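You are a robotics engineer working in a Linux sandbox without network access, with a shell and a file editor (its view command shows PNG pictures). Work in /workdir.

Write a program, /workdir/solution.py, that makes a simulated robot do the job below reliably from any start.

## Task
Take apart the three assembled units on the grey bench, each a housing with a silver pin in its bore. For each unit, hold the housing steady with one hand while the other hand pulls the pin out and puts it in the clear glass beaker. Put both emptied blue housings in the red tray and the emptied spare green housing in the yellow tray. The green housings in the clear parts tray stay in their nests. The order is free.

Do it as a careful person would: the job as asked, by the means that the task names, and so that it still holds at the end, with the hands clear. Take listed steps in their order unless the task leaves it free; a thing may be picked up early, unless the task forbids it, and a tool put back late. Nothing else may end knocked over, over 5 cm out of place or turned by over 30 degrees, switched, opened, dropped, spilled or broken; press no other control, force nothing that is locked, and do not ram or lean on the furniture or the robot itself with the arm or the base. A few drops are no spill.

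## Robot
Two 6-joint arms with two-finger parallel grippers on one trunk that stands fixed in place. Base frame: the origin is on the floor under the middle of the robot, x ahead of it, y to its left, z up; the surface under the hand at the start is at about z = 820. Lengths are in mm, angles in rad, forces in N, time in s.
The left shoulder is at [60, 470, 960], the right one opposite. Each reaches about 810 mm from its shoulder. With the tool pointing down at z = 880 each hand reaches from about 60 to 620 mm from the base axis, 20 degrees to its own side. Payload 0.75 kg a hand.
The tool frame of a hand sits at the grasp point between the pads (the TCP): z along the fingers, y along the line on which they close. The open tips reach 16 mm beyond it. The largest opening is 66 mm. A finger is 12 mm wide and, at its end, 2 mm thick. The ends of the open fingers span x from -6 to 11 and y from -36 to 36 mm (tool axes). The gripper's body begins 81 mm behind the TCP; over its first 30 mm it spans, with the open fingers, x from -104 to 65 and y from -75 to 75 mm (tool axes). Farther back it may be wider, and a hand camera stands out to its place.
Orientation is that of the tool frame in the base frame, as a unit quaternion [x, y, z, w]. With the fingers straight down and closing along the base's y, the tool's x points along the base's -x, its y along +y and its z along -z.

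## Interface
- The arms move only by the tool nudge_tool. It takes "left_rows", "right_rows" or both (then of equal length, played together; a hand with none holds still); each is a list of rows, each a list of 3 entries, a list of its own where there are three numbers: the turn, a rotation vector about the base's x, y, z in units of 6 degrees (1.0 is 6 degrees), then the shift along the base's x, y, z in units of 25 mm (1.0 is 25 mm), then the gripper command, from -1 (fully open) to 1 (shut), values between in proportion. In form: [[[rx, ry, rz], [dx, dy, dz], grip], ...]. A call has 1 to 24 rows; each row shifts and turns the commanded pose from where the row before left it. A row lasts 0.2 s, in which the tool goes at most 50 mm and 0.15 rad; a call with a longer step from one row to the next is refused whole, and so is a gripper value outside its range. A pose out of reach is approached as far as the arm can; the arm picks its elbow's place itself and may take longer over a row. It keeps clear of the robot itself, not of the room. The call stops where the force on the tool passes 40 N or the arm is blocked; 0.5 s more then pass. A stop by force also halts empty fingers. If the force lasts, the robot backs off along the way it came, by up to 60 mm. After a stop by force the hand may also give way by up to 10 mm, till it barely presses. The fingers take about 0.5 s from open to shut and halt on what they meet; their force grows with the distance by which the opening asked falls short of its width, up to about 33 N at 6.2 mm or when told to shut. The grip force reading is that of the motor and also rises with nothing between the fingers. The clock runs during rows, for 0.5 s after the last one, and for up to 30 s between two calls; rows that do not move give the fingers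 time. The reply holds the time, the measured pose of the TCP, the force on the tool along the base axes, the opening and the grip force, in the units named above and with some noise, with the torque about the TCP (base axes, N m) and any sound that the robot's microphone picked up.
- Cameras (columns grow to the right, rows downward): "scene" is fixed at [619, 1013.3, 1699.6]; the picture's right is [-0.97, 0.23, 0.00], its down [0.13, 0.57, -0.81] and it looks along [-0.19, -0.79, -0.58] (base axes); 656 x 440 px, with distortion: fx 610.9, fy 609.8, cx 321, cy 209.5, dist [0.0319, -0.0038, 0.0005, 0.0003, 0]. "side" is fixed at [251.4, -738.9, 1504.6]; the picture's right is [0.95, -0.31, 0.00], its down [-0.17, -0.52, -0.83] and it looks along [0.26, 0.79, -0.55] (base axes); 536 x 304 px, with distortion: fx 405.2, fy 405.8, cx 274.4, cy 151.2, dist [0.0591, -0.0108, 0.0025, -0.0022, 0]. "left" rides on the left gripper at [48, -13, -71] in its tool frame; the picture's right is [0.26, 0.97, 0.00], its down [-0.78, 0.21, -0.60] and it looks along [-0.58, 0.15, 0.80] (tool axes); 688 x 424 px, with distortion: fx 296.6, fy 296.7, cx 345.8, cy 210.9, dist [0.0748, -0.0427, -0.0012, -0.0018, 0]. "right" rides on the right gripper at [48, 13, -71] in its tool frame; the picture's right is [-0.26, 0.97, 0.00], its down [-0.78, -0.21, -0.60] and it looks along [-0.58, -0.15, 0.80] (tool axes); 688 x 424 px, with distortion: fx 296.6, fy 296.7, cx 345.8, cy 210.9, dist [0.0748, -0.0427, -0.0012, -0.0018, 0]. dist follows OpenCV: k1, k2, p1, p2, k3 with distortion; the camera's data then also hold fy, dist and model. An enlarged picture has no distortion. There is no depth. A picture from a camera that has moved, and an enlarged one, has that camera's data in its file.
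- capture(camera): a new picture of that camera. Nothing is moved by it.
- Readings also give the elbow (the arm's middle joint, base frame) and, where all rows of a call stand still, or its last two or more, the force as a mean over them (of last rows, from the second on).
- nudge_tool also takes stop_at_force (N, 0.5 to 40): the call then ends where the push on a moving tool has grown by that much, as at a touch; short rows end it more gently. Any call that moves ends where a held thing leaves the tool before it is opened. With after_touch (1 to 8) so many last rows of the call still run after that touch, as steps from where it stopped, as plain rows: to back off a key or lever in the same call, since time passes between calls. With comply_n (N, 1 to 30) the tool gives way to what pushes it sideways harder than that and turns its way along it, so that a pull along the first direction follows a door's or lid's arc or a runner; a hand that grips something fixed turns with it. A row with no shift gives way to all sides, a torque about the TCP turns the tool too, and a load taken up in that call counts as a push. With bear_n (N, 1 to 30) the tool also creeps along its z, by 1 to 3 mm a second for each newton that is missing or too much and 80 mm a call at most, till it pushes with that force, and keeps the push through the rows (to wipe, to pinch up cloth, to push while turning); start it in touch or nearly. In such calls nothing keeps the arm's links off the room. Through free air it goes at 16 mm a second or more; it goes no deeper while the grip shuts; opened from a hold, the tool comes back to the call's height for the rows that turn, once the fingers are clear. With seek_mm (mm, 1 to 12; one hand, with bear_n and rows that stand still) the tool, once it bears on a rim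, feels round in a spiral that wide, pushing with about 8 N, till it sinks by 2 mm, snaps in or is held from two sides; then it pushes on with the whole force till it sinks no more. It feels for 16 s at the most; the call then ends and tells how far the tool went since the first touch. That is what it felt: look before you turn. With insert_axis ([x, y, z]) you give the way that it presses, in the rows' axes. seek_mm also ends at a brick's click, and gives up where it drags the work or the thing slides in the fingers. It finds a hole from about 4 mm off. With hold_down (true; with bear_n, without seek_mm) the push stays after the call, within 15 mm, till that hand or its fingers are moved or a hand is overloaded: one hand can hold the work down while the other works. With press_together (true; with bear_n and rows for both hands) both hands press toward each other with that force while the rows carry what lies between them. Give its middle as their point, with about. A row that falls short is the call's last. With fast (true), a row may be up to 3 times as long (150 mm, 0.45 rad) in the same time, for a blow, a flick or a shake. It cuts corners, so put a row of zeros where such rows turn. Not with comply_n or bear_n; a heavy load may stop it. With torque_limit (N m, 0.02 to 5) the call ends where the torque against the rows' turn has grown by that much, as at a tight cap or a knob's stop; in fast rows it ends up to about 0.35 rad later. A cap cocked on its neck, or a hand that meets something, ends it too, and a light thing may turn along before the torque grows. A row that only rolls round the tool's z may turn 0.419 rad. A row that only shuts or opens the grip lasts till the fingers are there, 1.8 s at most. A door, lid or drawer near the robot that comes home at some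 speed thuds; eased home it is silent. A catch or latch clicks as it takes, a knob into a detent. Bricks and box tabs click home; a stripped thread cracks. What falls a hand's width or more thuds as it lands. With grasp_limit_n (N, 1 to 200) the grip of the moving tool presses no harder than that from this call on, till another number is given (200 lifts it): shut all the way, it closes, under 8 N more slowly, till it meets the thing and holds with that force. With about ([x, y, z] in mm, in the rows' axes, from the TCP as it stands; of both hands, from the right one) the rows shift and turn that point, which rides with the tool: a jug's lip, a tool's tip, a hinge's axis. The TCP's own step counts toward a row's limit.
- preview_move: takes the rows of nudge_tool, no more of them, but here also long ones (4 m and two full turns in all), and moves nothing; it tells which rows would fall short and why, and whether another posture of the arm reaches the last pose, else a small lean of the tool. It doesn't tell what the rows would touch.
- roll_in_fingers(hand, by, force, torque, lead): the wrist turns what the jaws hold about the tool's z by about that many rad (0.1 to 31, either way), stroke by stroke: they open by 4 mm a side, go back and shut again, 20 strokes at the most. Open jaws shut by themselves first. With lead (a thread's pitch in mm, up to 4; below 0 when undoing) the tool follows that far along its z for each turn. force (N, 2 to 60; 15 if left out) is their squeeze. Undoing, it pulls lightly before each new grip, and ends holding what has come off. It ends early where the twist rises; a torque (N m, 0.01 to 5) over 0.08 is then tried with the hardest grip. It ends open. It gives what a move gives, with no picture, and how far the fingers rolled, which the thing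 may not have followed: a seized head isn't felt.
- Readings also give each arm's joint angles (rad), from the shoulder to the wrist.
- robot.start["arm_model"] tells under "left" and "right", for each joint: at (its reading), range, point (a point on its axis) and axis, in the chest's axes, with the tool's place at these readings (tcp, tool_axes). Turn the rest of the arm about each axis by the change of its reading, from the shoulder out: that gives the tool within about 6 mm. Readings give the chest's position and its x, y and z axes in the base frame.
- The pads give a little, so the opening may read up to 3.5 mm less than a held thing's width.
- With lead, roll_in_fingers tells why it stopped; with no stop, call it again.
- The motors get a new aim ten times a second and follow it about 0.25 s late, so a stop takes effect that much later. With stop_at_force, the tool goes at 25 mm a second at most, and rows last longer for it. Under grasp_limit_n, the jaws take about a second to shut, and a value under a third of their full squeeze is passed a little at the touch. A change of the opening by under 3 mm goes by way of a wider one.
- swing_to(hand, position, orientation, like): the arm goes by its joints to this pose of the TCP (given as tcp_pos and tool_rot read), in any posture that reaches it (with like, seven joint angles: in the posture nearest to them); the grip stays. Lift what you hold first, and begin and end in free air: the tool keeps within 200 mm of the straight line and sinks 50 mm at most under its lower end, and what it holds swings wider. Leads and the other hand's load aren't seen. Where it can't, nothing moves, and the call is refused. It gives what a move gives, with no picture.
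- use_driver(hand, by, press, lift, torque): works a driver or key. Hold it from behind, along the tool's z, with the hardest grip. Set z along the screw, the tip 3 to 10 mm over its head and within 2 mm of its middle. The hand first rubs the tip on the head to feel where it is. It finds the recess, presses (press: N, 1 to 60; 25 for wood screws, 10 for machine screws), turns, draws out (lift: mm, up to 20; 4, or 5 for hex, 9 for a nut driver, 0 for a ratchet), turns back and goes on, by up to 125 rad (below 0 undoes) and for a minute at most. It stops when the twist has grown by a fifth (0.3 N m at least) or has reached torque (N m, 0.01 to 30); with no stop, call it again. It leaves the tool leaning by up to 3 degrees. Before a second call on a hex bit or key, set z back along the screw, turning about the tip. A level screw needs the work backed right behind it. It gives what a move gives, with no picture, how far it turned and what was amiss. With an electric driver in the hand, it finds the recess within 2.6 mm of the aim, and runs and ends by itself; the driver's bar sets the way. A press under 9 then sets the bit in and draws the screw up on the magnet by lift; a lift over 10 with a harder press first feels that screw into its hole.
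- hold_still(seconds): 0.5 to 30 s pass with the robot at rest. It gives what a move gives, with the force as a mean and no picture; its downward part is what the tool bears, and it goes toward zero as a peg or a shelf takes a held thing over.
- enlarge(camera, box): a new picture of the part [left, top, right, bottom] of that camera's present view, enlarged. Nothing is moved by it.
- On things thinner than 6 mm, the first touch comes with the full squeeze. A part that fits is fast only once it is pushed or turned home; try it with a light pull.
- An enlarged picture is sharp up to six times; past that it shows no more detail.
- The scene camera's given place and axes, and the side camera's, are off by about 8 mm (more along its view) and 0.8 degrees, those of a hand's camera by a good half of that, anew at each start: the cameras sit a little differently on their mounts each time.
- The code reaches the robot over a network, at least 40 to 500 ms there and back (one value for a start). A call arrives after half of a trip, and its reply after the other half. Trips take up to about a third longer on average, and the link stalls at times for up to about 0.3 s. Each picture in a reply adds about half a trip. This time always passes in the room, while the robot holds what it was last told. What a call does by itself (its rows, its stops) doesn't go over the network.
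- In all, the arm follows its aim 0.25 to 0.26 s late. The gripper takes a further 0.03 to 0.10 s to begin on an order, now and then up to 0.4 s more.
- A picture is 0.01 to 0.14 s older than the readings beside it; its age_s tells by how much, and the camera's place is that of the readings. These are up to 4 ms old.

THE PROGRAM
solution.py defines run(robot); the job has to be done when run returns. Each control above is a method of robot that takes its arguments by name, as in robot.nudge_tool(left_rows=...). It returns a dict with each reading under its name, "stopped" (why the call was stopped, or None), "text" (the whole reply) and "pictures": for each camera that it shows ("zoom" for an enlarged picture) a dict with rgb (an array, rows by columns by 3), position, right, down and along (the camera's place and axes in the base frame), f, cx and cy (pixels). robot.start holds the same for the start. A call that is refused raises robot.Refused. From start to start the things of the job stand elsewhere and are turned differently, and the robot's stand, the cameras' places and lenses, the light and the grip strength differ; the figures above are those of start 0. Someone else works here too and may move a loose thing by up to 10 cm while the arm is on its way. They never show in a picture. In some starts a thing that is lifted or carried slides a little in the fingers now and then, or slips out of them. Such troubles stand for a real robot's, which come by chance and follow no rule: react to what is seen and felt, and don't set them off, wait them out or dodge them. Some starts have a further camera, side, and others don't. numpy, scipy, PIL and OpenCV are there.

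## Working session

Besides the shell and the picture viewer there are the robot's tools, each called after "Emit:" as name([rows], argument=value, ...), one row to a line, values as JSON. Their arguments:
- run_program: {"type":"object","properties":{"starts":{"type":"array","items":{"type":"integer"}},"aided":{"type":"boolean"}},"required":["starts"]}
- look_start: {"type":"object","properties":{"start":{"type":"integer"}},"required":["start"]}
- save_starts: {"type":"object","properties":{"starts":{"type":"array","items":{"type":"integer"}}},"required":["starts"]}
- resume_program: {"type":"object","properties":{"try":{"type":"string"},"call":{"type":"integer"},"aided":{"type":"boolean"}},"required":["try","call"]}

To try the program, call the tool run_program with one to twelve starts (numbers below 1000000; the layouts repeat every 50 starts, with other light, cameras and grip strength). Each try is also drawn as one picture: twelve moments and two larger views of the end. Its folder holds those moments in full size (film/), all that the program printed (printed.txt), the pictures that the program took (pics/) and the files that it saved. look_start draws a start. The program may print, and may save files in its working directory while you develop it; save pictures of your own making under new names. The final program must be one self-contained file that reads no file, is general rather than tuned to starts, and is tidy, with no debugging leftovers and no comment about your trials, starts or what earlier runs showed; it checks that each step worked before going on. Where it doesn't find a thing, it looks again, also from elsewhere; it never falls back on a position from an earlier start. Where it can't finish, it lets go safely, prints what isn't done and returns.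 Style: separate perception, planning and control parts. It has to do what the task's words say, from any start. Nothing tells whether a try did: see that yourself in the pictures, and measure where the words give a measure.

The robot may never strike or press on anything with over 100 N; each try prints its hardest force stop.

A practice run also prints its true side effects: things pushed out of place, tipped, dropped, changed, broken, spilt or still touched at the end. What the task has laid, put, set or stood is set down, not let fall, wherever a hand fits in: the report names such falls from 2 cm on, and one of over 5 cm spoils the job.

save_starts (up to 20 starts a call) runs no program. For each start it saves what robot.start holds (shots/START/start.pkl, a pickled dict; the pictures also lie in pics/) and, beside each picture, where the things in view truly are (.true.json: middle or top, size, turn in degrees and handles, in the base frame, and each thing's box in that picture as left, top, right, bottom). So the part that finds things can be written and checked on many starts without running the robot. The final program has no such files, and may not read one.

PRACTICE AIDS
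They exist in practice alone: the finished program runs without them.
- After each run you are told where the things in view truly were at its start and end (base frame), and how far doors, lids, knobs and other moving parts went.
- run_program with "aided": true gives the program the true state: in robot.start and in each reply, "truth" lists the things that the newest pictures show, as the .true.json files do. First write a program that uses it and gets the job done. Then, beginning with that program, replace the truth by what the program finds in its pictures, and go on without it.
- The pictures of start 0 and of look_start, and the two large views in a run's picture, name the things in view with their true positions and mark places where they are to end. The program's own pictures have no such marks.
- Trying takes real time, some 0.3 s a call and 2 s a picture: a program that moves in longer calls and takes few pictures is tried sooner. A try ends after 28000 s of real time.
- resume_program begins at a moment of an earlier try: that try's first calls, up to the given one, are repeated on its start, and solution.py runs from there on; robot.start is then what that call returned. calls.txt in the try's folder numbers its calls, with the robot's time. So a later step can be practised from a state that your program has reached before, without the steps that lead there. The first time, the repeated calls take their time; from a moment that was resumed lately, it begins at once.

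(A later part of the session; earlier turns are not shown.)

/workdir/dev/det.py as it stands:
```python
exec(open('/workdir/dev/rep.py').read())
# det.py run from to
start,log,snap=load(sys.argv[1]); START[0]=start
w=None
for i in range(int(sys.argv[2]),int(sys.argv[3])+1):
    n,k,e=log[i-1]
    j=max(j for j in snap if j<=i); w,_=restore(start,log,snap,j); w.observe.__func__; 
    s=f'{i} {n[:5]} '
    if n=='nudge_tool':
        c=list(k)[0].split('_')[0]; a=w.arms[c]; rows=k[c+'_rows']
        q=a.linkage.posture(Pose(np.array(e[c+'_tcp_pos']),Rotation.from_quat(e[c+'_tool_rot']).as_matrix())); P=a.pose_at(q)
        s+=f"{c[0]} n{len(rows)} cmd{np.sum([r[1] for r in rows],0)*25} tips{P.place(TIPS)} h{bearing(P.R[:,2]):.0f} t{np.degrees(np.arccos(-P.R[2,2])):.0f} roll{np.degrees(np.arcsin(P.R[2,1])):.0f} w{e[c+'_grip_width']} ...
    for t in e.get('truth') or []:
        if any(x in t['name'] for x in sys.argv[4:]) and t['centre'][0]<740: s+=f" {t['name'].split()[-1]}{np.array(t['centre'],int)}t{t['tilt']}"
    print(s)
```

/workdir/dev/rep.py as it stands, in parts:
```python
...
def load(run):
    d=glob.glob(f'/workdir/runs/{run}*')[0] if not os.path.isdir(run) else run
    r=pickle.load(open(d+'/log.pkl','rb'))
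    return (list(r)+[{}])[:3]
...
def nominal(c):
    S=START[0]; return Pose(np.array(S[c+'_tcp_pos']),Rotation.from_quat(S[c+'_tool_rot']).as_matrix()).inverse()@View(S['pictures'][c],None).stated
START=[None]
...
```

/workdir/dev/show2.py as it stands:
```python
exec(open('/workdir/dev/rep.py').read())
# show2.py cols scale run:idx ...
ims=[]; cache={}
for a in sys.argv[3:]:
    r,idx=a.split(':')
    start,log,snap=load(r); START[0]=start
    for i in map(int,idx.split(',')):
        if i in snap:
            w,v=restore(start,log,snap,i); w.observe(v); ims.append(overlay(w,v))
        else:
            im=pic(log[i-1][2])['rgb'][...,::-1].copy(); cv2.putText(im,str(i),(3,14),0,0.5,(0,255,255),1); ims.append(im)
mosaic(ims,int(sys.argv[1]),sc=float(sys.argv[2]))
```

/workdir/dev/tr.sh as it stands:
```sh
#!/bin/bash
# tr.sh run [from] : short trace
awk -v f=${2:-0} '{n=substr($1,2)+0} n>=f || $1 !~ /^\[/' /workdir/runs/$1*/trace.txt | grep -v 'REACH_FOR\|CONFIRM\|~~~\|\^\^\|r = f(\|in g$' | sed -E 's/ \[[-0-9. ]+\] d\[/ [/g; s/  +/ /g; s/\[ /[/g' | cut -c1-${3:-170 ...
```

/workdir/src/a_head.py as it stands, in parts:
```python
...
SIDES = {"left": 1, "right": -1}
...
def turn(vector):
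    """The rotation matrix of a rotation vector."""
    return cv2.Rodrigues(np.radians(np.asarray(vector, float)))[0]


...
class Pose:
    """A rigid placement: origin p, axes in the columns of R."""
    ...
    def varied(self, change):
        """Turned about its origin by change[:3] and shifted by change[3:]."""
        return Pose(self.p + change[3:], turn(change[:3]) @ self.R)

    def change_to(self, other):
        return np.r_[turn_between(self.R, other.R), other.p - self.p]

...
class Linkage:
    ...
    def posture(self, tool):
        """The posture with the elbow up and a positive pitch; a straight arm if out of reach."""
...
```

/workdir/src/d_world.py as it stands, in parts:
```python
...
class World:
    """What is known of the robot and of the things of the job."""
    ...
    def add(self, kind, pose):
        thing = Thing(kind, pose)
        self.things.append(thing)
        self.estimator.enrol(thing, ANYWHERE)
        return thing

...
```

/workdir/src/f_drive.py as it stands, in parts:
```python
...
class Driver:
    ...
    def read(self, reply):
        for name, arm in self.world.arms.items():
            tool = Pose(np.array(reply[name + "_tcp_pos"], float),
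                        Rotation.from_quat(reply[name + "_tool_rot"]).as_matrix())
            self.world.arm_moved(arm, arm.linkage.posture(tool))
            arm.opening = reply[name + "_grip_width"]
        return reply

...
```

```bash
cd /workdir; dev/tr.sh 016_start3 0 200
```

```text
[0] WORK cpu 2
[0] SURVEY cpu 2
[16] see fixed #16 red [10.4 -23. ] y0 | yellow [11.2 -12.5] y-0 | blue [5.9 -12.8] y-0 | blue [6.2 -15.9] y0 | green [5.7 -10.8] y-0
[17] see fixed #17 red [-1.6 -3.1] y0 | yellow [-1. 3.3] y-1 | blue [-5.1 1.6] y-0 | blue [-4.7 -0.5] y0 | green [-5.2 3.1] y-0
[17] mount [0.5 -0. -0.6 -3.3 -1.3 0.2] 1.0
[17] see left #3 yellow [-2.2 0.2] y-0 | blue [-5.8 -2. ] y-0 | blue [-5.3 -3.7] y0 | green [-6. -0.5] y-0
[17] see left #5 red [0.4 -5.3] y0 | blue [-2. -1.9] y-0 | blue [-1.9 -3.2] y0
[17] see left #7 red? [2.1 -7.1] y0 | blue [-0.1 -3.6] y-0 | blue [-0.2 -4.8] y0 | green [-0. -2.7] y-0
[17] mount [0.1 0. 0.1 -0.5 2.1 -0. ] 0.98
[17] see right #10 red [7.8 -3.2] y0 | blue [5.6 -2.1] y0 | blue [6.1 -2.6] y0 | green [5. -1.3] y0
[17] see right #12 red? [7.1 -3.3] y0 | yellow [7. -0.4] y-0 | green [4.5 -1.3] y0
[17] see right #14 red? [5.7 -2.3] y0 | blue [3.8 -0.8] y0 | blue [4.2 -1.7] y0 | green [3.3 0.2] y0
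[17] put beaker [490. -1. 820.] -> [490. -1. 820.] 0
[17] beaker [(array([490.5, -2.3, 819.8]), 'd[5.5 -3.3]')]
[17] TAKE_APART cpu 21
[17] HOLD right blue cpu 25
[19] see right #19 red? [6.2 -2.1] y0 | yellow? [7. 1.] y-0 | blue [4.5 -0.4] y-0 | blue [4.8 -1.3] y0 | green [4.3 0.6] y-0
[20] settle right 1.3 [-0.2 -0.8 -1. ] [-0.1 0.4 -0.3]
[21] see right #21 red [7.6 -2. ] y0 | yellow? [7.5 1.9] y-0 | blue [5.1 0. ] y0 | blue [5.5 -1.1] y0 | green [4.6 1.1] y0
[23] settle right 1.0 [-0.9 0.3 0.3] [-0.1 0.2 0.3]
[23] touch from [364.7 -166.3 827.8]
[25] touch to [366.5 -166.5 824.3] F [-0.2, -0.6, 5.1] [2.4, 0.8, -2.8]
[26] opening right 0 -> 46.7
[26] PULL left blue cpu 27
[28] see left #28 red [7.3 -1.6] y0 | blue [4.8 -0.7] y-0
[30] settle left 2.0 [-1.2 1. 1.2] [0.1 -0.3 -0.1]
[31] see left #31 red? [7.3 -1.6] y0 | blue? [4.8 -0.7] y-0
[33] settle left 1.2 [-0.1 -0.6 1. ] [-0.1 -0.1 0.3]
[34] opening left 0 -> 23.5
[36] DROP left cpu 28
[39] see left #39 red [6.8 -1.3] y0 | yellow [6.7 2.3] y-0 | beaker [6.3 -1.7]
[41] settle left 2.6 [-0.2 -2.3 1.3] [-0. -0.2 0.1]
[42] see left #42 red? [6.6 -1.2] y0 | yellow [6.3 2.3] y-0
[44] settle left 1.0 [0.8 0.1 -0.6] [-0.1 -0.1 -0.3]
[45] settle left 1.2 [0.5 1. 0.5] [-0.1 -0.1 -0.1]
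[46] opening left 29.5 -> 29.7
[48] see left #48 red [6.3 -0.9] y0 | yellow [5.9 2.2] y-0 | beaker [7.7 -1.7]
[50] opening right 66.0 -> 65.8
[52] see right #52 red? [6.6 -0.7] y0 | yellow [5.2 2.7] y-0 | blue [4.4 0.7] y0 | blue [4.2 -1.1] y-0 | green [3.8 1.6] y0
[52] TAKE_STOCK cpu 32
[54] see fixed #54 red [6.6 -0.9] y0 | yellow [5.3 2.8] y-0 | blue [4.4 0.7] y0 | blue [4.5 -0.9] y-0 | green [3.9 1.7] y0 | beaker [6.2 -1.1]
[55] see fixed #55 red [6.6 -1. ] y0 | yellow [5.5 2.7] y-0 | blue [4.4 0.5] y-0 | blue [4.5 -0.9] y-0 | green [3.9 1.6] y0 | beaker [6.5 -1.4]
[55] PICK_UP blue cpu 33
[57] see right #57 red [6.6 -0.7] y0 | blue [4.8 -0.7] y-0
[59] settle right 2.4 [1.6 0.1 1.7] [0.4 -0.5 -0.1]
[60] see right #60 yellow? [5.4 2.9] y-0 | blue [4.7 -0.7] y0
[63] settle right 0.8 [0.2 0.3 -0.8] [0.1 -0.1 -0.2]
[64] opening right 0 -> 35.4
[65] SET_DOWN right cpu 38
[67] see right #67 red [4.8 -1.4] y0
[70] settle right 1.1 [1. -0.2 0.4] [-0.1 0.3 -0.3]
[71] opening right 48.2 -> 48.7
[71] put blue [364.2 -151. 819.4] -> [526.9 -134.6 823.1] 81
[73] see right #73 red [3.8 -1.7] y0 | blue [5.3 -0.6] y0
[73] TAKE_STOCK cpu 40
[75] see fixed #75 red [4.4 -1.4] y0 | yellow [4.2 2.3] y-0 | blue [2.8 0.5] y-0 | blue [4.7 -0.9] y0 | green [2.5 1.5] y0 | beaker [4.6 -1.8]
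[76] see fixed #76 red [4.4 -1.5] y0 | yellow [4.4 2.2] y-0 | blue [2.8 0.3] y-0 | blue [4.4 -0.7] y0 | green [2.5 1.4] y-0 | beaker [4.8 -2. ]
[76] TAKE_APART cpu 42
[76] HOLD right blue cpu 45
[78] see right #78 red [4.3 -1.5] y0 | yellow [4.1 2.4] y-0 | blue [2.8 0.4] y-0 | green [2.6 1.5] y-0
[79] settle right 2.9 [-1.4 -2. -1.6] [-0.6 0.1 -0.2]
[80] see right #80 yellow [4.1 2.5] y-0 | blue [2.8 0.4] y-0 | green [2.6 1.5] y-0
[84] settle right 1.4 [0.2 -1. -1. ] [-0.2 0.1 0. ]
[84] touch from [362.9 -36.1 826.8]
[86] touch to [363. -36.5 824.9] F [3.1, -2.4, 10.2] [-4.6, -1.1, -2.5]
[87] opening right 0 -> 46.8
[87] PULL left blue cpu 46
[89] see left #89 blue [3.3 -1.2] y0
[91] settle left 2.6 [0.3 0.2 -2.5] [-0. 0.4 0.3]
[92] see left #92 blue [2.6 -0.4] y0 | blue? [4.4 -0.6] y0
[93] settle left 1.4 [0.6 1.1 -0.7] [-0. 0.2 0.2]
[94] opening left 0 -> 23.7
[96] DROP left cpu 48
[98] see left #98 red? [4.3 -1.5] y0 | yellow? [4.1 2.4] y-0 | blue? [4.4 -0.6] y0
[98] SETBACK the left hand's camera does not show the beaker thing
[100] opening right 66.0 -> 65.6
[102] TAKE_STOCK cpu 49
[103] see fixed #103 red [4.4 -1.6] y0 | yellow [4.1 2.5] y-0 | blue [3.3 1.2] y-0 | blue [4.3 -0.7] y0 | green [2.6 1.6] y-0 | beaker [4.6 -1.9]
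[104] see fixed #104 red [4.4 -1.6] y0 | yellow [4.2 2.6] y-0 | blue [3.1 0.9] y-1 | blue [4.4 -0.7] y0 | green [2.6 1.5] y-0 | beaker [4.7 -2. ]
[104] DROP left cpu 51
[106] see left #106 yellow? [4.5 2.5] y-0 | blue? [4.5 -0.7] y0 | beaker [4.6 -2. ]
[108] settle left 2.6 [1.3 -0.8 2.1] [-0. 0.3 0.3]
[109] see left #109 red? [4.5 -1.7] y0 | blue [4.5 -0.8] y1
[111] settle left 1.1 [-1. -0.1 -0.5] [0. 0. -0.1]
[116] settle left 1.5 [-0.7 1.1 0.6] [0.1 0.6 0.5]
[117] opening left 29.5 -> 26.9
[119] see left #119 yellow? [4.5 2.5] y-0
[119] TAKE_STOCK cpu 53
[121] see fixed #121 red [4.6 -1.7] y0 | yellow [4.5 2.5] y-0 | blue [3.3 0.9] y-1 | blue? [4.5 -0.8] y1 | green [2.7 1.6] y-0
[122] see fixed #122 red [4.6 -1.7] y0 | yellow [4.5 2.5] y-0 | blue [3.2 0.8] y-1 | blue [4.5 -0.8] y1 | green? [2.7 1.5] y-0 | beaker [4.9 -2.8]
[122] PICK_UP blue cpu 54
[124] see right #124 red? [4.6 -1.8] y0 | yellow? [4.4 2.4] y-0 | blue [3.2 0.5] y-1 | blue? [4.5 -0.9] y1 | beaker [3.6 -1.7]
[126] settle right 2.5 [-0.3 -1. 2.3] [0.5 -0.2 -0.2]
[127] see right #127 red? [4.7 -1.8] y0 | yellow? [4.4 2.4] y-0 | blue [3.2 0.5] y-0 | blue? [4.5 -0.9] y1 | green [2.7 1.3] y-0
[132] settle right 1.1 [-0.2 -1.1 0.1] [-0.3 -0. -0.1]
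[133] opening right 0 -> 35.4
[134] SET_DOWN right cpu 58
[136] see right #136 red? [4.7 -1.8] y0
[139] settle right 0.4 [0.1 0.3 -0.1] [0.1 0.1 0. ]
[140] opening right 48.2 -> 48.5
[140] put blue [365.2 -19.5 819.9] -> [529.5 -206.2 823.2] 84
[142] see right #142 red [3.6 -2. ] y0 | blue [4.4 -2.2] y1 | blue [3.7 -0.9] y1
[142] TAKE_STOCK cpu 60
[144] see fixed #144 red [3.7 -2. ] y0 | yellow [3.6 2.2] y-0 | green [1.8 1.3] y-0 | beaker [2.6 -1.9]
[145] see fixed #145 red [3.7 -2.1] y0 | yellow [3.7 2.1] y-0 | blue [4.3 -2.1] y1 | blue [3.7 -1. ] y1 | green [1.8 1.3] y-0 | beaker [2.8 -2. ]
[145] TAKE_APART cpu 61
[145] HOLD left green cpu 63
[147] see left #147 red? [3.7 -2. ] y0 | yellow [3.5 2. ] y-0 | blue? [4.3 -2. ] y1 | green [1.8 1.2] y-0
[148] settle left 1.9 [-1.8 0.7 0.1] [0. 0.2 0.2]
[149] see left #149 red [3.7 -2.1] y0 | green [1.8 1.3] y-0
[155] settle left 1.5 [1.1 -0.3 -1. ] [-0.1 -0. 0.4]
[155] touch from [363. 126.4 827.4]
[157] touch to [363.6 126.5 825.5] F [-0.2, 3.6, 9.9] [-5.5, 2.9, 0.5]
[158] opening left 0 -> 46.9
[158] PULL right green cpu 64
[160] see right #160 green [1.1 0.9] y1
[161] settle right 2.3 [1. 1.5 -1.5] [-0.1 -0.6 0. ]
[162] see right #162 yellow [3.7 2.1] y-0 | green [0.8 1.8] y0
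[164] settle right 1.2 [-0.7 0.2 -1. ] [0.1 0.1 -0.1]
[165] opening right 0 -> 23.6
[167] DROP right cpu 66
[169] see right #169 red? [3.7 -2. ] y0 | beaker [2.6 -2. ]
[171] settle right 1.3 [0.6 1. -0.5] [-0.3 0.2 -0. ]
[172] see right #172 
[173] settle right 1.6 [-1.3 0.2 -1. ] [0.1 -0.3 0.5]
[179] settle right 1.4 [-0.3 0.2 1.4] [0.4 0.2 -0. ]
[180] opening right 29.5 -> 29.6
[182] see right #182 red? [3.8 -2. ] y0 | beaker [2.1 -2.6]
[184] opening left 66.0 -> 65.9
[186] see left #186 red [3.8 -2.1] y0 | yellow [3.8 2.1] y-0 | green [1.6 2. ] y1 | beaker [2.1 -2.5]
[186] TAKE_STOCK cpu 69
[188] see fixed #188 red [3.8 -2.1] y0 | yellow [3.9 2.1] y-0 | green [1.7 1.6] y1 | beaker [2. -1.5]
[189] see fixed #189 red [3.9 -2.1] y0 | yellow [3.9 2.1] y-0 | blue [4.5 -2.1] y1 | blue [3.8 -1.1] y1 | green [1.5 2. ] y1 | beaker [2.3 -1.6]
[189] PICK_UP green cpu 70
[191] see left #191 red? [3.9 -2.2] y0 | green [1.5 1.9] y0
[192] settle left 2.0 [-0.3 -1.9 -0.5] [-0.3 0.1 0.3]
[193] see left #193 red [3.9 -2.2] y0 | yellow [4. 2.] y-0 | green [1.2 2. ] y0
[196] settle left 1.2 [-0.7 0.5 -0.8] [0.1 0.2 -0.1]
[197] opening left 0 -> 39.9
[198] SET_DOWN left cpu 75
[200] see left #200 
[200] SETBACK the left hand's camera does not show the yellow thing
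[201] TAKE_STOCK cpu 76
[202] see fixed #202 red [3.9 -2.2] y0 | yellow [4. 2.] y-0 | beaker [2.1 -1.4]
[203] see fixed #203 red [4. -2.2] y0 | yellow [4. 2.] y-0 | blue [4.5 -2.1] y1 | blue [3.8 -1.1] y1 | beaker [2.3 -1.5]
[203] SET_DOWN left cpu 78
[205] see left #205 yellow? [4. 2.] y-0
[208] settle left 1.1 [-0.6 0.8 -0.5] [0. 0.1 -0. ]
[209] opening left 52.0 -> 51.4
[209] put green [364.2 111. 820.6] -> [574.6 186.4 823.7] 110
[211] see left #211 yellow [2.4 2.2] y-0 | green [3.5 1.9] y0
[211] TAKE_STOCK cpu 79
[213] see fixed #213 red [3.3 -2.1] y0 | yellow [2.8 2.2] y-0 | green [2.7 1.8] y1 | beaker [1.3 -1.4]
[214] see fixed #214 red [3.3 -2.2] y0 | yellow [2.8 2.1] y-0 | blue [3.9 -2. ] y1 | blue [3.1 -1.1] y1 | green [2.9 2.1] y1 | beaker [1.4 -1.7]
```

```bash
cd /workdir; export OMP_NUM_THREADS=1; python dev/det.py 016_start3 93 122 pin beaker | cut -c1-260; cat runs/016_start3*/printed.txt | tail -20
```

```text
93 nudge l n4 cmd[  1.  -15.2 -44.5] tips[365.3 -22.3 864.5] h-94 t42 roll-0 w45.8 F[-8.4 11.7  3.7] pin[505  -3 852]t0 beaker[491   0 867]t0 pin[361 -20 848]t0 pin[360 110 844]t0
94 nudge l n1 cmd[0. 0. 0.] tips[366.6 -23.3 864.8] h-93 t42 roll0 w23.7 F[-10.4  11.1   2.3] pin[505  -3 852]t0 beaker[491   0 867]t0 pin[363 -21 849]t1 pin[360 110 844]t0
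95 nudge l n8 cmd[ 0.7 -0.7 59.6] tips[365.5 -24.4 899.7] h-94 t42 roll-1 w23.7 F[ 1.4 -0.6 -9.1] pin[505  -3 852]t0 beaker[491   0 867]t0 pin[362 -22 883]t1 pin[360 110 844]t0
96 nudge l n5 cmd[ 0.5 36.  31.1] tips[367.6   5.4 936.9] h-93 t42 roll0 w23.7 F[ 11.5 -14.   -5. ] pin[505  -3 852]t0 beaker[491   0 867]t0 pin[364   8 921]t1 pin[360 110 844]t0
97 nudge l n13 cmd[100.3  35.4  32. ] tips[471.6  45.4 988.4] h-58 t43 roll1 w23.7 F[ 0.5 -2.   5.3] pin[505  -3 852]t0 beaker[491   0 867]t0 pin[466  47 972]t1 pin[360 110 844]t0
98 captu  pin[505  -3 852]t0 beaker[491   0 867]t0 pin[466  47 972]t1 pin[360 110 844]t0
99 nudge l n14 cmd[-280.3  245.9   68.7] tips[ 181.9  289.1 1058.5] h-66 t8 roll-1 w23.7 F[ 7.7 -7.1  2.9] pin[505  -3 852]t0 beaker[491   0 867]t0 pin[ 173  299 1044]t34 pin[360 110 844]t0
100 nudge r n1 cmd[0. 0. 0.] tips[366.2 -35.9 827.9] h89 t46 roll-0 w65.6 F[ 6.9  4.4 -1.1] pin[505  -3 852]t0 beaker[491   0 867]t0 pin[ 172  300 1043]t34 pin[360 110 844]t0
101 nudge r n10 cmd[-11.6 -44.   77.7] tips[359.1 -84.  895. ] h93 t29 roll1 w65.6 F[ 1.   0.8 -9.5] pin[505  -3 852]t0 beaker[491   0 867]t0 pin[ 172  300 1043]t35 pin[360 110 844]t0
102 nudge r n14 cmd[-175.9 -206.2  134.7] tips[ 195.9 -292.4 1057.5] h32 t9 roll-4 w65.6 F[6.6 8.  5. ] pin[505  -3 852]t0 beaker[491   0 867]t0 pin[ 171  301 1043]t35 pin[360 110 844]t0
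103 captu  pin[505  -3 852]t0 beaker[491   0 867]t0 pin[ 171  301 1043]t35 pin[360 110 844]t0
104 captu  pin[505  -3 852]t0 beaker[491   0 867]t0 pin[ 171  301 1043]t35 pin[360 110 844]t0
105 nudge l n14 cmd[ 278.7 -247.4  -85.9] tips[465.2  45.4 965.3] h-60 t41 roll-0 w23.6 F[-12.6  10.5  -0.5] pin[505  -3 852]t0 beaker[491   0 867]t0 pin[459  47 949]t2 pin[360 110 844]t0
106 captu  pin[505  -3 852]t0 beaker[491   0 867]t0 pin[460  47 949]t2 pin[360 110 844]t0
107 nudge l n5 cmd[ 28.6 -50.3   5.5] tips[498.3  -2.3 970.6] h-60 t42 roll-0 w23.6 F[-14.8  15.3  -3.3] pin[505  -3 852]t0 beaker[491   0 867]t0 pin[493  -1 955]t1 pin[360 110 844]t0
108 nudge l n1 cmd[-1.9 -2.3  8.7] tips[497.7  -5.6 976.1] h-60 t42 roll-1 w23.6 F[-13.1  14.5  -4.8] pin[505  -3 852]t0 beaker[491   0 867]t0 pin[492  -4 961]t1 pin[360 110 844]t0
109 captu  pin[505  -3 852]t0 beaker[491   0 867]t0 pin[492  -4 961]t1 pin[360 110 844]t0
110 nudge l n6 cmd[ -3.1   6.6 -49.1] tips[492.2   2.5 928.5] h-59 t34 roll0 w23.6 F[-14.4  16.4  -2.8] pin[505  -3 852]t0 beaker[491   0 867]t0 pin[485   6 915]t8 pin[360 110 844]t0
111 nudge l n1 cmd[3.9 0.7 1.6] tips[493.3   1.5 929.7] h-59 t34 roll0 w23.6 F[-16.3  15.7  -3.4] pin[505  -3 852]t0 beaker[491   0 867]t0 pin[486   5 916]t8 pin[360 110 844]t0
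112 nudge l n3 cmd[ -3.5   4.6 -26.2] tips[495.4   0.2 924.2] h-59 t36 roll1 w23.6 F[ 10.5 -10.   14.8] pin[506  -5 852]t1 beaker[491  -1 867]t0 pin[488   3 910]t6 pin[360 110 844]t0
113 nudge l n2 cmd[ -2.5   5.5 -15.7] tips[493.2   2.4 923.8] h-58 t36 roll0 w23.6 F[  9.9 -11.8  20.1] pin[505  -3 853]t3 beaker[491   0 867]t0 pin[486   5 910]t6 pin[360 110 844]t0
114 nudge l n2 cmd[  0.6   0.9 -10.4] tips[492.9   2.5 923.8] h-58 t35 roll1 w23.6 F[-13.9  12.   17.5] pin[505  -3 853]t4 beaker[491   0 867]t0 pin[485   6 910]t7 pin[360 110 844]t0
115 nudge l n2 cmd[ -2.3   4.5 -20.2] tips[493.7   3.4 922.3] h-58 t35 roll1 w23.8 F[-0.5 -1.5 32.7] pin[507  -4 852]t0 beaker[491  -1 867]t0 pin[487   5 909]t2 pin[360 110 844]t0
116 nudge l n2 cmd[ -3.1   3.  -14.6] tips[491.5   6.3 908.8] h-59 t34 roll-0 w23.8 F[-7.6  7.8 30.2] pin[511 -18 853]t1 beaker[495  -6 868]t1 pin[488   4 904]t26 pin[360 110 844]t0
117 nudge l n1 cmd[0. 0. 0.] tips[492.8   7.3 908.8] h-59 t34 roll-0 w26.9 F[-12.8  12.5  28.6] pin[510 -17 853]t1 beaker[495  -5 868]t1 pin[488   5 904]t25 pin[360 110 844]t0
118 nudge l n14 cmd[-27.4  33.7  80.2] tips[458.7  49.8 913.6] h-61 t36 roll-1 w29.5 F[ 13.8 -12.7   0.8] pin[480  11 859]t8 beaker[466  27 871]t8 pin[456  41 906]t32 pin[360 110 844]t0
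119 captu  pin[480  11 859]t8 beaker[466  27 871]t9 pin[456  41 906]t32 pin[360 110 844]t0
120 nudge l n15 cmd[-265.   240.3  126. ] tips[ 185.1  291.5 1057. ] h-64 t8 roll-1 w29.8 F[ 7.8 -6.7  4.5] pin[486   5 852]t0 beaker[472  19 867]t0 pin[462  23 904]t30 pin[360 110 844]t0
121 captu  pin[486   5 852]t0 beaker[472  19 867]t0 pin[462  23 904]t30 pin[360 110 844]t0
122 captu  pin[486   5 852]t0 beaker[472  19 867]t0 pin[462  23 904]t30 pin[360 110 844]t0
PINS [([13.0, -15.0, 32.0], 0), ([-13.0, 3.0, 32.0], 0), ([-8.0, -19.0, 85.0], 3)]
["[98] SETBACK the left hand's camera does not show the beaker thing", "[200] SETBACK the left hand's camera does not show the yellow thing"]
```

```bash
cd /workdir; export OMP_NUM_THREADS=1; python dev/show2.py 3 0.75 016_start3:39,42,48,98,106,109,119,169,172
```

```text
[39]   see left #39 red [ 520.8 -179.3  820.1] d[ 6.8 -1.3] y0 | yellow [600.7 174.3 820.3] d[6.7 2.3] y-0 | beaker [491.3  -0.7 820.3] d[ 6.3 -1.7]
[42]   see left #42 red? [ 520.6 -179.2  820.2] d[ 6.6 -1.2] y0 | yellow [600.3 174.3 820.2] d[6.3 2.3] y-0
[48]   see left #48 red [ 520.3 -178.9  820.1] d[ 6.3 -0.9] y0 | yellow [599.9 174.2 820.2] d[5.9 2.2] y-0 | beaker [498.7  -1.7 820.4] d[ 7.7 -1.7]
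[98]   see left #98 red? [ 518.3 -179.5  820. ] d[ 4.3 -1.5] y0 | yellow? [598.1 174.4 820.6] d[4.1 2.4] y-0 | blue? [ 527.4 -134.6  822.8] d[ 4.4 -0.6] y0
[106]   see left #106 yellow? [598.5 174.5 820.6] d[4.5 2.5] y-0 | blue? [ 527.5 -134.7  822.9] d[ 4.5 -0.7] y0 | beaker [495.6  -2.  820.2] d[ 4.6 -2. ]
[109]   see left #109 red? [ 518.5 -179.7  820.2] d[ 4.5 -1.7] y0 | blue [ 527.5 -134.8  822.8] d[ 4.5 -0.8] y1
[119]   see left #119 yellow? [598.5 174.5 820.6] d[4.5 2.5] y-0
[169]   see right #169 red? [ 517.7 -180.   820.4] d[ 3.7 -2. ] y0 | beaker [474.6  17.  820.2] d[ 2.6 -2. ]
[172]   see right #172 
```

View /workdir/dev/m.png

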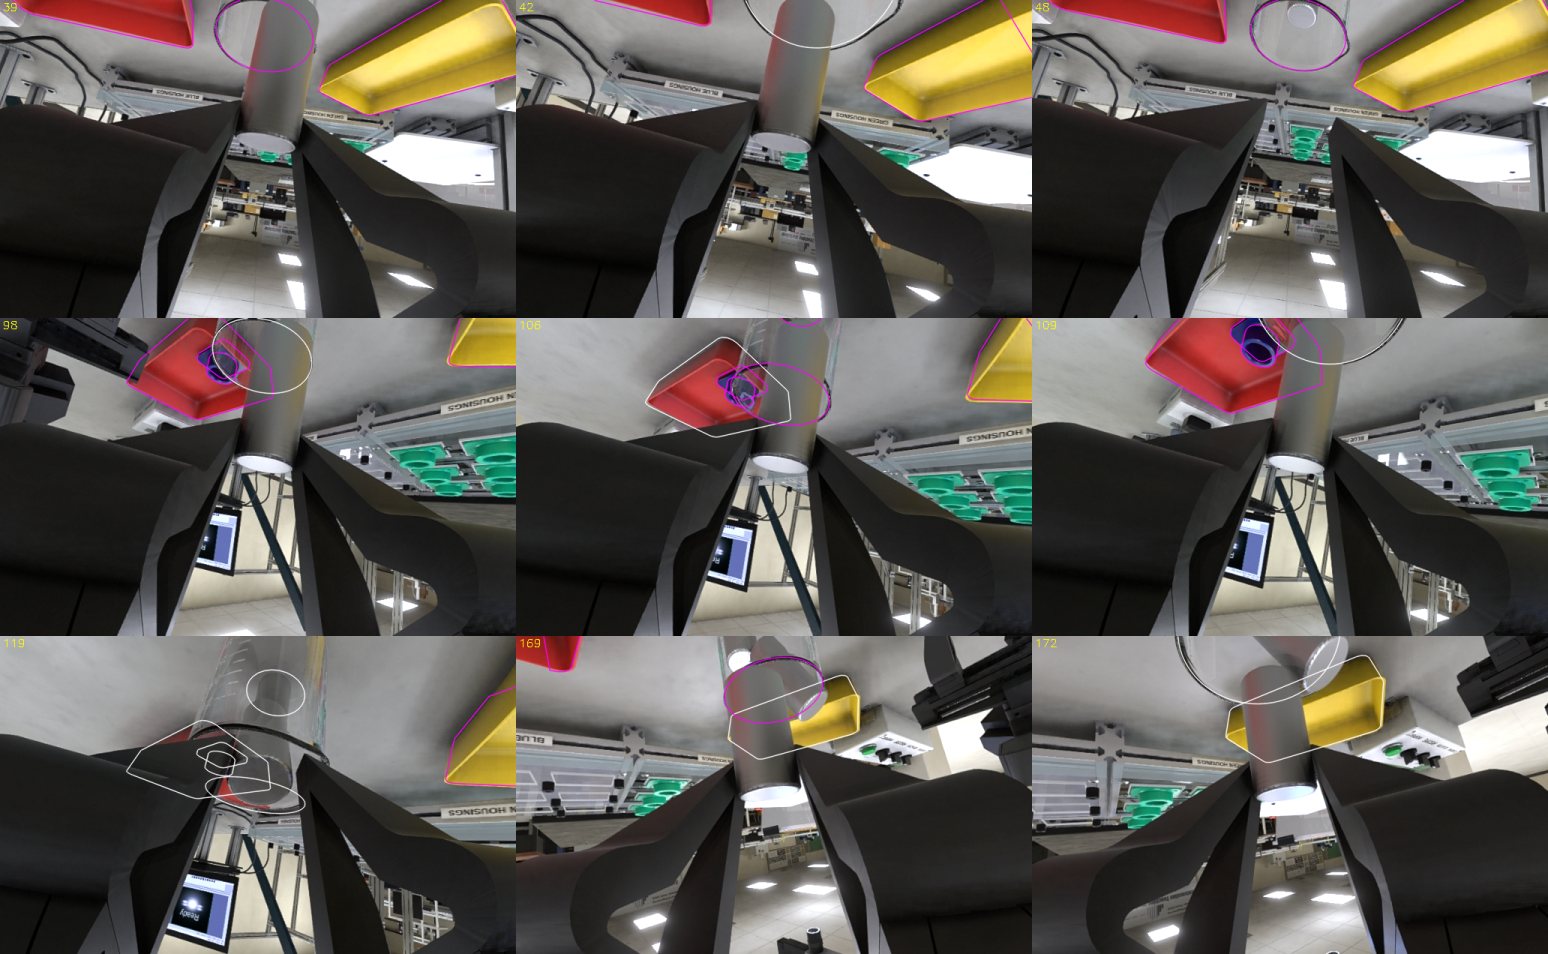

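```bash
cd /workdir; cat > dev/lead.py <<'E'
exec(open('/workdir/dev/rep.py').read())
def rows_of(run):
    start,log,snap=load(run); w=World(start); out=[]
    def tool(e,c): return Pose(np.array(e[c+'_tcp_pos'],float),Rotation.from_quat(e[c+'_tool_rot']).as_matrix())
    aim={c:tool(start,c) for c in SIDES}; prev={c:w.arms[c].linkage.posture(aim[c]) for c in SIDES}
    for i,(n,k,e) in enumerate(log,1):
        if n!='nudge_tool' or not isinstance(e,dict): continue
        c=list(k)[0].split('_')[0]; L=w.arms[c].linkage; path=[L.posture(aim[c])]
        for r in k[c+'_rows']:
            aim[c]=aim[c].varied(np.r_[np.array(r[0])*6,np.array(r[1])*25]); path.append(L.posture(aim[c]))
        q=L.posture(tool(e,c))
        out.append(dict(i=i,c=c,q=q,q0=prev[c],path=np.array(path),lead=path[-1]-q,F=e[c+'_wrist_force'],stop=e['stopped'],d=tool(e,c).change_to(aim[c]),w=e[c+'_grip_width']))
        prev[c]=q
        if e['stopped']: aim[c]=tool(e,c)
    return out
if __name__=='__main__':
    for o in rows_of(sys.argv[1]):
        if o['c']==sys.argv[2]: print(o['i'],'q',np.round(o['q']).astype(int),'dq',np.round(o['q']-o['q0'],1),'lead',' '.join(f'{x:5.2f}' for x in o['lead']),'d',o['d'][3:])
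E
OMP_NUM_THREADS=1 python dev/lead.py 016_start3 left | cut -c1-170
```

```text
2 q [-52  29  64  -1  88 -32] dq [  8.1   2.7  13.   -0.5 -15.6  28.2] lead -0.02  0.82  0.10  0.29 -0.37 -0.01 d [ 1.7 -0.8 -6.9]
4 q [-60  38  53  -3  69   5] dq [ -8.3   9.8 -11.1  -2.4 -19.   37.2] lead -0.41  0.59 -0.69  1.17 -0.60 -0.41 d [ 2.1 -4.2 -0.8]
6 q [-20   9  95 -26  67  73] dq [ 40.  -29.8  41.6 -23.1  -1.4  67.6] lead -0.88 -2.11  1.39  0.95 -2.28 -0.72 d [-2.3 -0.8  5.5]
8 q [-56 -20 107   1  87  -1] dq [-36.2 -28.7  11.7  27.6  19.2 -73.8] lead -1.44 -0.41  1.12  1.14 -0.61 -1.60 d [-2.3  0.9 -4.4]
27 q [-59  67  15 -11  76  28] dq [ -2.8  87.4 -91.2 -12.9 -10.1  28.4] lead -0.58  0.07 -0.40  0.97 -0.85 -0.20 d [-1.  -4.6  2.3]
29 q [-59  58  45 -26  42  41] dq [  0.3  -9.   30.1 -14.8 -34.   13.3] lead -0.28 -2.28 -0.19  1.61 -1.35 -1.46 d [ 4.3 -4.1 28.8]
30 q [-59  58  44 -26  43  41] dq [ 0.  -0.1 -1.1  0.2  0.7 -0.1] lead -0.16  0.77 -1.53  1.65 -0.61 -1.74 d [ 5.2 -4.1  1.4]
32 q [-59  64  40 -27  42  41] dq [-0.3  5.6 -4.6 -0.6 -1.1  0.1] lead -0.75  0.88 -2.20  2.28 -0.74 -2.27 d [ 1.1 -8.5  4.3]
33 q [-60  64  39 -26  42  40] dq [-0.4  0.2 -1.   1.   0.3 -1.1] lead -0.62  1.01 -2.28  1.88  0.03 -1.72 d [-0.  -6.9  2.4]
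34 q [-60  64  38 -26  43  40] dq [ 0.   0.4 -0.8  0.   0.8  0.2] lead -0.65  0.65 -1.50  1.87 -0.78 -1.91 d [ 0.4 -6.5  2.6]
35 q [-60  64  33 -23  48  36] dq [-0.  -0.8 -5.   2.6  5.1 -3.8] lead -0.62 -2.63 -0.94  1.72 -0.62 -1.53 d [ 0.2 -6.  38.2]
36 q [-58  53  46 -25  47  39] dq [  1.4 -10.5  12.5  -2.1  -1.3   3.2] lead -0.19 -2.52 -0.29  1.37 -1.08 -1.28 d [ 3.6 -1.8 31.7]
37 q [-63  36  56  41  61 -66] dq [  -4.9  -17.3   10.8   66.2   14.  -105.3] lead -0.08  1.27 -1.12  0.30  0.52 -0.30 d [ 2. -3. -5.]
38 q [-63  40  57  41  61 -66] dq [-0.   4.7  0.9  0.2 -0.4 -0.3] lead -0.04  1.57 -1.44  0.15  0.71 -0.08 d [ 2.3 -3.  -6.7]
40 q [-57  50  46  36  57 -59] dq [  5.8   9.2 -11.4  -5.4  -3.7   7.3] lead  0.03  1.36 -2.69 -0.02  1.01  0.11 d [ 4.1 -3.8  2.3]
41 q [-58  50  45  36  58 -59] dq [-0.3  0.  -1.1  0.4  1.2 -0.2] lead  0.04 -1.38 -2.07  0.10  1.08  0.00 d [ 2.2 -0.1 28.2]
43 q [-59  50  57  52  47 -75] dq [ -0.9   0.6  12.1  16.  -10.8 -15.7] lead -0.12  1.15 -1.36  0.16  0.42  0.01 d [ 1.7 -3.4 -3.3]
44 q [-59  50  56  52  47 -75] dq [-0.  -0.  -0.7  0.  -0.3  0.2] lead -0.27  1.33 -2.67 -0.35  1.55  0.43 d [ 2.1 -4.8  1.9]
45 q [-58  52  57  55  45 -78] dq [ 0.3  2.   0.9  2.2 -1.8 -3.1] lead -0.00  1.37 -1.92 -0.13  1.25  0.25 d [ 3.4 -1.3 -3. ]
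46 q [-58  52  57  55  45 -78] dq [-0.   0.   0.   0.1  0.  -0.5] lead  0.02  1.33 -1.93 -0.23  1.23  0.73 d [ 3.5 -1.3 -2.6]
47 q [-63  41  55  41  61 -65] dq [ -4.8 -10.9  -1.8 -13.6  16.1  13.1] lead -0.38 -1.34 -1.06  0.62  1.38 -0.60 d [-1.6  1.2 20.5]
49 q [-54 -21 105  -1  87  -1] dq [  8.7 -62.2  49.8 -41.9  26.1  64.7] lead -0.83 -0.56  1.32  0.75 -0.92 -0.50 d [-1.5  1.2 -5. ]
88 q [-50  38  67 -19  59  51] dq [  4.4  58.5 -37.9 -18.6 -28.1  51.5] lead -0.07  0.81 -0.73  0.80 -1.71 -0.11 d [ 7.4 -4.8 -2.4]
90 q [-48  40  78 -46  41  75] dq [  2.    2.5  10.6 -26.4 -18.3  24.5] lead -0.36  0.54  0.29  0.02 -2.25 -0.12 d [ 3.2 -2.2 -5.7]
91 q [-48  40  78 -46  41  75] dq [-0.2  0.   0.1 -0.4 -0.1 -0.2] lead -0.67 -1.97  0.12  0.50 -1.74 -0.60 d [ 1.4 -5.  18.7]
93 q [-49  44  77 -48  39  77] dq [-1.1  3.9 -1.4 -2.  -2.4  2. ] lead -0.82  0.55 -0.63  0.31 -2.35 -0.24 d [ 2.8 -7.5 -0.7]
94 q [-49  44  77 -48  38  77] dq [-0.1  0.  -0.  -0.1 -0.5  0.3] lead -0.74  0.52 -0.60  0.40 -1.85 -0.50 d [ 1.7 -6.5 -1. ]
95 q [-49  41  74 -43  43  71] dq [ 0.  -2.7 -2.8  4.9  4.7 -6.5] lead -0.79 -2.35 -0.01  0.91 -2.35 -0.81 d [ 2.7 -6.4 24. ]
96 q [-47  35  78 -42  46  70] dq [ 2.5 -7.   4.2  1.5  2.7 -0.7] lead -0.45 -2.40  0.69  0.92 -1.75 -0.64 d [ 0.9 -0.5 18.2]
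97 q [-43  32  72 -16  36  25] dq [  3.5  -3.   -5.4  25.8  -9.5 -44.7] lead -0.71  0.33  0.04  2.92 -0.98 -3.02 d [ 0.8 -1.9 -2.9]
99 q [-56 -21 106   1  87  -1] dq [-12.5 -52.1  33.8  16.5  50.8 -26.4] lead -1.48 -0.74  1.57  1.25 -0.87 -1.48 d [-2.8  1.9 -5.6]
105 q [-43  33  74 -18  36  27] dq [ 12.4  53.4 -32.2 -18.5 -51.2  27.5] lead -0.29  0.36 -0.62  1.69 -1.40 -1.56 d [ 5.3 -3.1  2.7]
107 q [-45  44  56 -14  41  21] dq [ -1.4  10.7 -18.1   3.8   5.6  -5.4] lead -0.80  0.56 -1.31  2.38 -0.17 -2.61 d [ 0.8 -5.7  2.6]
108 q [-45  44  54 -13  42  19] dq [-0.3  0.3 -1.7  0.8  1.4 -1.7] lead -0.82 -0.19 -0.35  2.09 -0.92 -1.83 d [-0.7 -4.8  5.7]
110 q [-46  48  53  -9  47  17] dq [-0.6  3.9 -1.2  4.3  4.4 -2.8] lead -0.74  0.63 -1.33  2.15  0.01 -1.82 d [ 1.2 -5.2  1.7]
111 q [-46  48  52  -9  48  17] dq [ 0.   0.4 -0.9 -0.   0.7  0. ] lead -0.46  0.74 -1.62  2.18  0.15 -1.82 d [ 4.  -3.4  2.2]
112 q [-46  48  55 -10  44  18] dq [ 0.1 -0.3  2.4 -1.1 -3.8  1.5] lead -0.41  1.19  0.77  2.17 -0.60 -1.87 d [ -1.    2.4 -18.2]
113 q [-46  47  56 -10  43  18] dq [-0.  -0.9  1.7 -0.  -1.1 -0.4] lead -0.30  2.70  0.32  2.76  0.44 -2.02 d [ -1.3   5.6 -33.5]
114 q [-46  47  55 -10  44  18] dq [-0.   0.3 -0.8  0.2  1.1  0.3] lead -0.20  3.94 -0.24  2.76  0.89 -1.74 d [ -0.5   6.5 -44. ]
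115 q [-45  47  56 -10  43  18] dq [ 0.1  0.   0.3 -0.1 -0.3 -0. ] lead -0.18  5.25  0.47  2.84  0.74 -2.18 d [ -3.6  10.1 -62.7]
116 q [-45  48  56 -10  44  17] dq [ 0.1  1.1 -0.   0.1  0.9 -0.8] lead -0.25  5.46  0.41  2.78  0.68 -1.45 d [ -4.9  10.5 -63.9]
117 q [-45  48  56 -10  44  17] dq [ 0.1 -0.1  0.1 -0.  -0.2 -0. ] lead -0.39  5.51  0.26  2.81  0.90 -1.42 d [ -6.1   9.5 -63.9]
118 q [-44  37  76 -17  35  27] dq [  1.7 -11.5  19.8  -7.4  -8.7  10. ] lead -0.56 -1.43  0.30  2.87 -0.93 -2.67 d [ 1.2 -0.2 12.4]
120 q [-55 -21 106   0  86   1] dq [-11.1 -57.3  30.9  17.8  51.1 -26.8] lead -2.08 -0.40  1.12  1.59 -0.83 -2.18 d [-2.7 -0.3 -4.3]
146 q [-33  20 102 -34  47  77] dq [ 21.2  40.9  -4.3 -34.1 -39.4  76.6] lead -0.48  0.65  0.26 -0.10 -2.78 -0.05 d [ 5.2 -3.3 -5. ]
148 q [-31  29 109 -71  41 114] dq [  2.1   8.1   7.1 -36.8  -6.5  37.1] lead -0.54  1.21  0.55 -2.49 -1.94  2.18 d [  0.7  -1.3 -10.1]
150 q [-33  34 107 -77  38 120] dq [-1.9  6.  -1.9 -6.4 -2.3  6. ] lead -0.93  0.89 -0.32 -2.39 -1.95  2.42 d [ 3.  -5.4 -4.8]
151 q [-34  34 107 -77  38 120] dq [-0.4 -0.2 -0.   0.2  0.2  0.1] lead -0.69 -1.55  0.51 -1.61 -1.31  1.56 d [ 1.5 -4.   9.8]
152 q [-33  34 107 -76  39 120] dq [ 0.2 -0.5  0.1  0.8  0.5 -0.7] lead -0.41 -1.38  0.53 -2.05 -1.70  1.73 d [ 4.4 -2.4  8.5]
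153 q [-33  34 108 -77  38 120] dq [ 0.1 -0.   0.6 -1.  -0.8  0.8] lead -0.47  0.93 -0.08 -1.94 -1.77  1.49 d [ 3.4 -1.8 -6.5]
154 q [-33  34 107 -76  39 120] dq [-0.   0.2 -0.8  0.7  0.7 -0.6] lead -0.66  0.97 -0.72 -1.72 -1.62  1.12 d [ 5.  -5.2 -3.9]
155 q [-33  34 107 -77  38 120] dq [-0.   0.2  0.2 -0.8 -0.6  0.4] lead -0.67  0.75  0.12 -1.46 -1.89  0.99 d [ 1.2 -1.6 -6.9]
156 q [-33  35 107 -78  38 121] dq [ 0.1  0.3  0.1 -0.7 -0.1  0.7] lead -0.73  1.11  0.09 -1.76 -1.87  1.65 d [ 0.6 -1.8 -9.2]
157 q [-33  35 107 -77  38 121] dq [ 0.  -0.  -0.1  0.2  0.1 -0. ] lead -0.53  0.04 -0.20 -1.77 -1.71  1.54 d [ 4.9 -3.5  0.6]
158 q [-33  35 107 -77  38 121] dq [ 0.   0.  -0.1  0.1  0.  -0.1] lead -0.54  0.04 -0.13 -1.86 -1.73  1.64 d [ 4.6 -3.4  0.4]
184 q [-33  35 107 -77  38 121] dq [ 0.1  0.  -0.2  0.2 -0.  -0.1] lead -0.61 -0.01  0.11 -2.02 -1.69  1.78 d [ 3.  -3.2 -0.1]
185 q [-33  21 102 -35  48  78] dq [  0.3 -13.8  -4.9  42.4   9.2 -42.2] lead -0.94 -1.31 -0.33  1.24 -1.88 -1.07 d [ 4.7 -5.1 10.3]
187 q [-56 -19 106   1  86   0] dq [-23.3 -40.1   3.9  36.   38.8 -78.8] lead -0.76 -0.67  1.38  1.34 -0.92 -1.10 d [ 0.1  2.9 -4.7]
190 q [-50  37  67   2  81  -3] dq [  5.7  56.7 -38.9   1.1  -5.6  -2.3] lead -0.39  1.50 -1.65  1.03 -0.32 -0.96 d [ 5.6 -6.1 -4.1]
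192 q [-51  33  86   2  49  -3] dq [ -0.3  -4.8  19.   -0.6 -31.5  -0.2] lead -0.54 -0.94 -0.46  1.31 -0.43 -1.08 d [ 2.6 -4.9 10.7]
194 q [-51  36  87   2  45  -3] dq [-0.   3.6  0.9  0.5 -4.4  0.2] lead -0.57  1.36 -0.40  1.62 -0.65 -1.55 d [ 0.7 -2.2 -8.6]
195 q [-51  37  87   2  44  -2] dq [ 0.   0.3  0.  -0.2 -0.8  0.3] lead -0.31  1.30 -1.37  1.41 -0.06 -1.73 d [ 4.6 -4.4 -3.7]
196 q [-51  37  87   2  45  -2] dq [ 0.  -0.  -0.1 -0.1  0.7 -0.1] lead -0.34  0.16 -1.43  1.92  0.35 -2.02 d [ 6.3 -4.7  5.9]
197 q [-51  37  87   2  45  -3] dq [ 0.  -0.  -0.   0.4  0.  -0.6] lead -0.38  0.18 -1.42  1.51  0.31 -1.43 d [ 5.3 -5.5  5.7]
198 q [-51  31  82   2  55  -3] dq [ 0.  -5.5 -4.7 -0.1 10.4  0.3] lead -0.40 -1.16 -1.29  1.03  0.27 -0.89 d [ 4.2 -5.7 16.9]
199 q [-30  49  50   2  69  -3] dq [ 20.7  18.  -31.9  -0.5  14.   -0.4] lead -0.33  0.56 -0.76  1.19 -0.09 -0.89 d [ 3.1 -1.1 -0.8]
201 q [-54 -20 106   0  86   1] dq [-24.5 -69.5  55.2  -1.7  17.    3.8] lead -1.42 -1.01  1.42  1.20 -0.57 -1.13 d [-3.5  2.8 -4. ]
204 q [-30  49  53   2  68  -3] dq [ 24.6  69.  -52.7   2.6 -18.2  -3.4] lead -0.33  1.27 -1.57  1.07 -0.14 -1.30 d [ 5.6 -3.  -3.1]
206 q [-30  55  43   2  70  -3] dq [ 0.1  7.  -9.8 -0.9  2.2 -0.4] lead -0.60  1.55 -2.45  1.19  0.47 -1.08 d [ 4.8 -5.4 -1.7]
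207 q [-30  58  47   2  63  -3] dq [-0.1  2.8  3.5  0.8 -7.   0.1] lead -0.58  1.11 -0.84  1.24 -0.15 -0.83 d [ 1.  -3.1 -6.3]
208 q [-30  58  47   2  63  -3] dq [ 0.1 -0.3  0.6 -0.4 -0.   0.2] lead -0.51 -0.86 -1.36  0.94  0.56 -0.94 d [ 4.2 -5.  16.5]
209 q [-30  58  47   1  63  -3] dq [ 0.  -0.1  0.1 -0.6  0.1  0.1] lead -0.51 -0.79 -1.44  1.49  0.48 -1.03 d [ 5.5 -3.8 16.3]
210 q [-30  50  51   2  68  -3] dq [ 0.1 -8.3  3.6  1.   5.3  0.1] lead -0.34 -2.05  0.20  1.63 -0.47 -0.94 d [ 3.   0.4 19.7]
212 q [-55 -21 105   0  87   0] dq [-25.2 -70.6  54.6  -2.5  18.5   2.8] lead -1.19 -0.74  1.58  1.21 -1.08 -1.03 d [-1.6  1.8 -5.7]
```

```bash
cd /workdir; cat > dev/lead2.py <<'E'
exec(open('/workdir/dev/lead.py').read().split("if __name__")[0])
from scipy.optimize import least_squares
D=[]
for run in sys.argv[1:]:
    start,log,snap=load(run); w=World(start)
    R=rows_of(run)
    for c in SIDES:
        L=w.arms[c].linkage
        q=Rotation.from_quat(start[c+'_tool_rot']).as_matrix()
        rs=[o for o in R if o['c']==c and np.abs(o['d'][3:]).max()<40]
        for o in rs:
            # Jacobian of posture wrt offset (translation world, rotation in tool frame)
            A=L.tool(o['path'][-1]); J=[]
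            for k in range(6):
                e=np.zeros(6); e[k]=.01
                J.append((L.posture(Pose(A.p+e[3:],A.R@turn(e[:3])))-o['path'][-1])/.01)
            o['J']=np.array(J).T
        D.append((run,c,rs,start[c+'_tcp_pos'],Rotation.from_matrix(q.T@turn([0,180,0])).as_rotvec(degrees=True)))
pickle.dump(D,open('/workdir/dev/lead.pkl','wb'))
E
cat > dev/lead3.py <<'E'
import pickle,numpy as np
from scipy.optimize import least_squares
np.set_printoptions(precision=2,suppress=True,linewidth=200)
D=pickle.load(open('/workdir/dev/lead.pkl','rb'))
s=lambda d:np.sin(np.radians(d))
def feats(q):
    a=s(q[1]); b=s(q[1]+q[2]); c=s(q[1]+q[2]+q[4]*np.cos(np.radians(q[3])))
    return a,b,c
def model(p,q):
    a,b,c=feats(q)
    play=np.array([p[0],p[1]+abs(p[2]*a+p[3]*b+p[4]*c),p[5]+abs(p[6]*b+p[7]*c),p[8],p[9]+p[10]*abs(c),p[11]])
    sag=np.array([0,p[12]*a+p[13]*b+p[14]*c,p[15]*b+p[16]*c,0,p[17]*c,0])
    return play,sag
def res(x,full=False):
    p=x[:18]; out=[]
    for k,(run,c,rs,_,_) in enumerate(D):
        off=x[18+6*k:24+6*k]
        for o in rs:
            q=o['q0'].copy(); play,sag=model(p,o['q']); sh=o['J']@off
            for a in o['path'][-5:]: q=np.clip(q,a+sh-sag-play,a+sh-sag+play)
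            out.append(q-o['q'])
    return np.array(out) if full else np.concatenate(out)
x0=np.r_[.11,.6,.8,.3,.1,.3,.1,.1,.17,.25,.05,.17,np.zeros(6),np.concatenate([np.r_[d[4],0,0,0] for d in D])]
r=least_squares(res,x0,loss='soft_l1',f_scale=.15,max_nfev=12,x_scale=np.r_[np.ones(18)*.1,np.tile([.2]*3+[1]*3,len(D))])
print(r.x[:12],r.x[12:18])
for k,d in enumerate(D): print(d[0],d[1],r.x[18+6*k:24+6*k],'rot to nominal',d[4],'cmd0',np.add(d[3],r.x[21+6*k:24+6*k]))
e=res(r.x,True); print('rms',e.std(0),'med',np.median(np.abs(e),0))
pickle.dump((r.x,e),open('/workdir/dev/lead3.pkl','wb'))
E
export OMP_NUM_THREADS=1; python dev/lead2.py 016_start0 016_start1 016_start2 016_start3 && time timeout 500 python dev/lead3.py
```

```text
[ 0.19  0.69  0.68  0.15  0.03  0.27  0.31 -0.09  0.2   0.29 -0.05  0.25] [-1.02 -0.78 -0.21 -0.23 -0.1  -0.17]
016_start0 left [ 1.11 -0.33  0.01 -1.26  1.99  6.47] rot to nominal [ 0.57 -0.34 -0.  ] cmd0 [ 271.84   99.99 1107.37]
016_start0 right [-0.91 -0.55  0.01 -1.39 -3.11  6.78] rot to nominal [-0.46 -0.34  0.23] cmd0 [ 264.51 -119.91 1144.68]
016_start1 left [ 1.11 -0.28 -0.04 -2.4   2.13  6.4 ] rot to nominal [ 0.57 -0.34 -0.11] cmd0 [ 263.4   118.63 1107.4 ]
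016_start1 right [-1.18 -0.51  0.01 -0.96 -1.84  6.77] rot to nominal [-0.46 -0.34  0.  ] cmd0 [ 266.14 -115.14 1108.17]
016_start2 left [ 0.95 -0.33 -0.08 -1.03  2.59  6.37] rot to nominal [ 0.57 -0.46 -0.11] cmd0 [ 260.87  126.99 1140.37]
016_start2 right [-1.16 -0.57  0.07 -0.49 -2.11  8.76] rot to nominal [-0.57 -0.34  0.  ] cmd0 [ 278.51  -80.81 1109.56]
016_start3 left [ 1.   -0.54 -0.04 -0.8   2.13  7.73] rot to nominal [ 0.46 -0.34 -0.  ] cmd0 [ 271.    104.53 1109.13]
016_start3 right [-1.   -0.55  0.07 -1.75 -2.47  8.33] rot to nominal [-0.46 -0.34  0.11] cmd0 [ 269.55 -105.27 1134.23]
rms [0.14 0.2  0.29 0.29 0.25 0.32] med [0.07 0.1  0.17 0.17 0.15 0.19]
real	0m13.072s
user	0m13.004s
sys	0m0.060s
```

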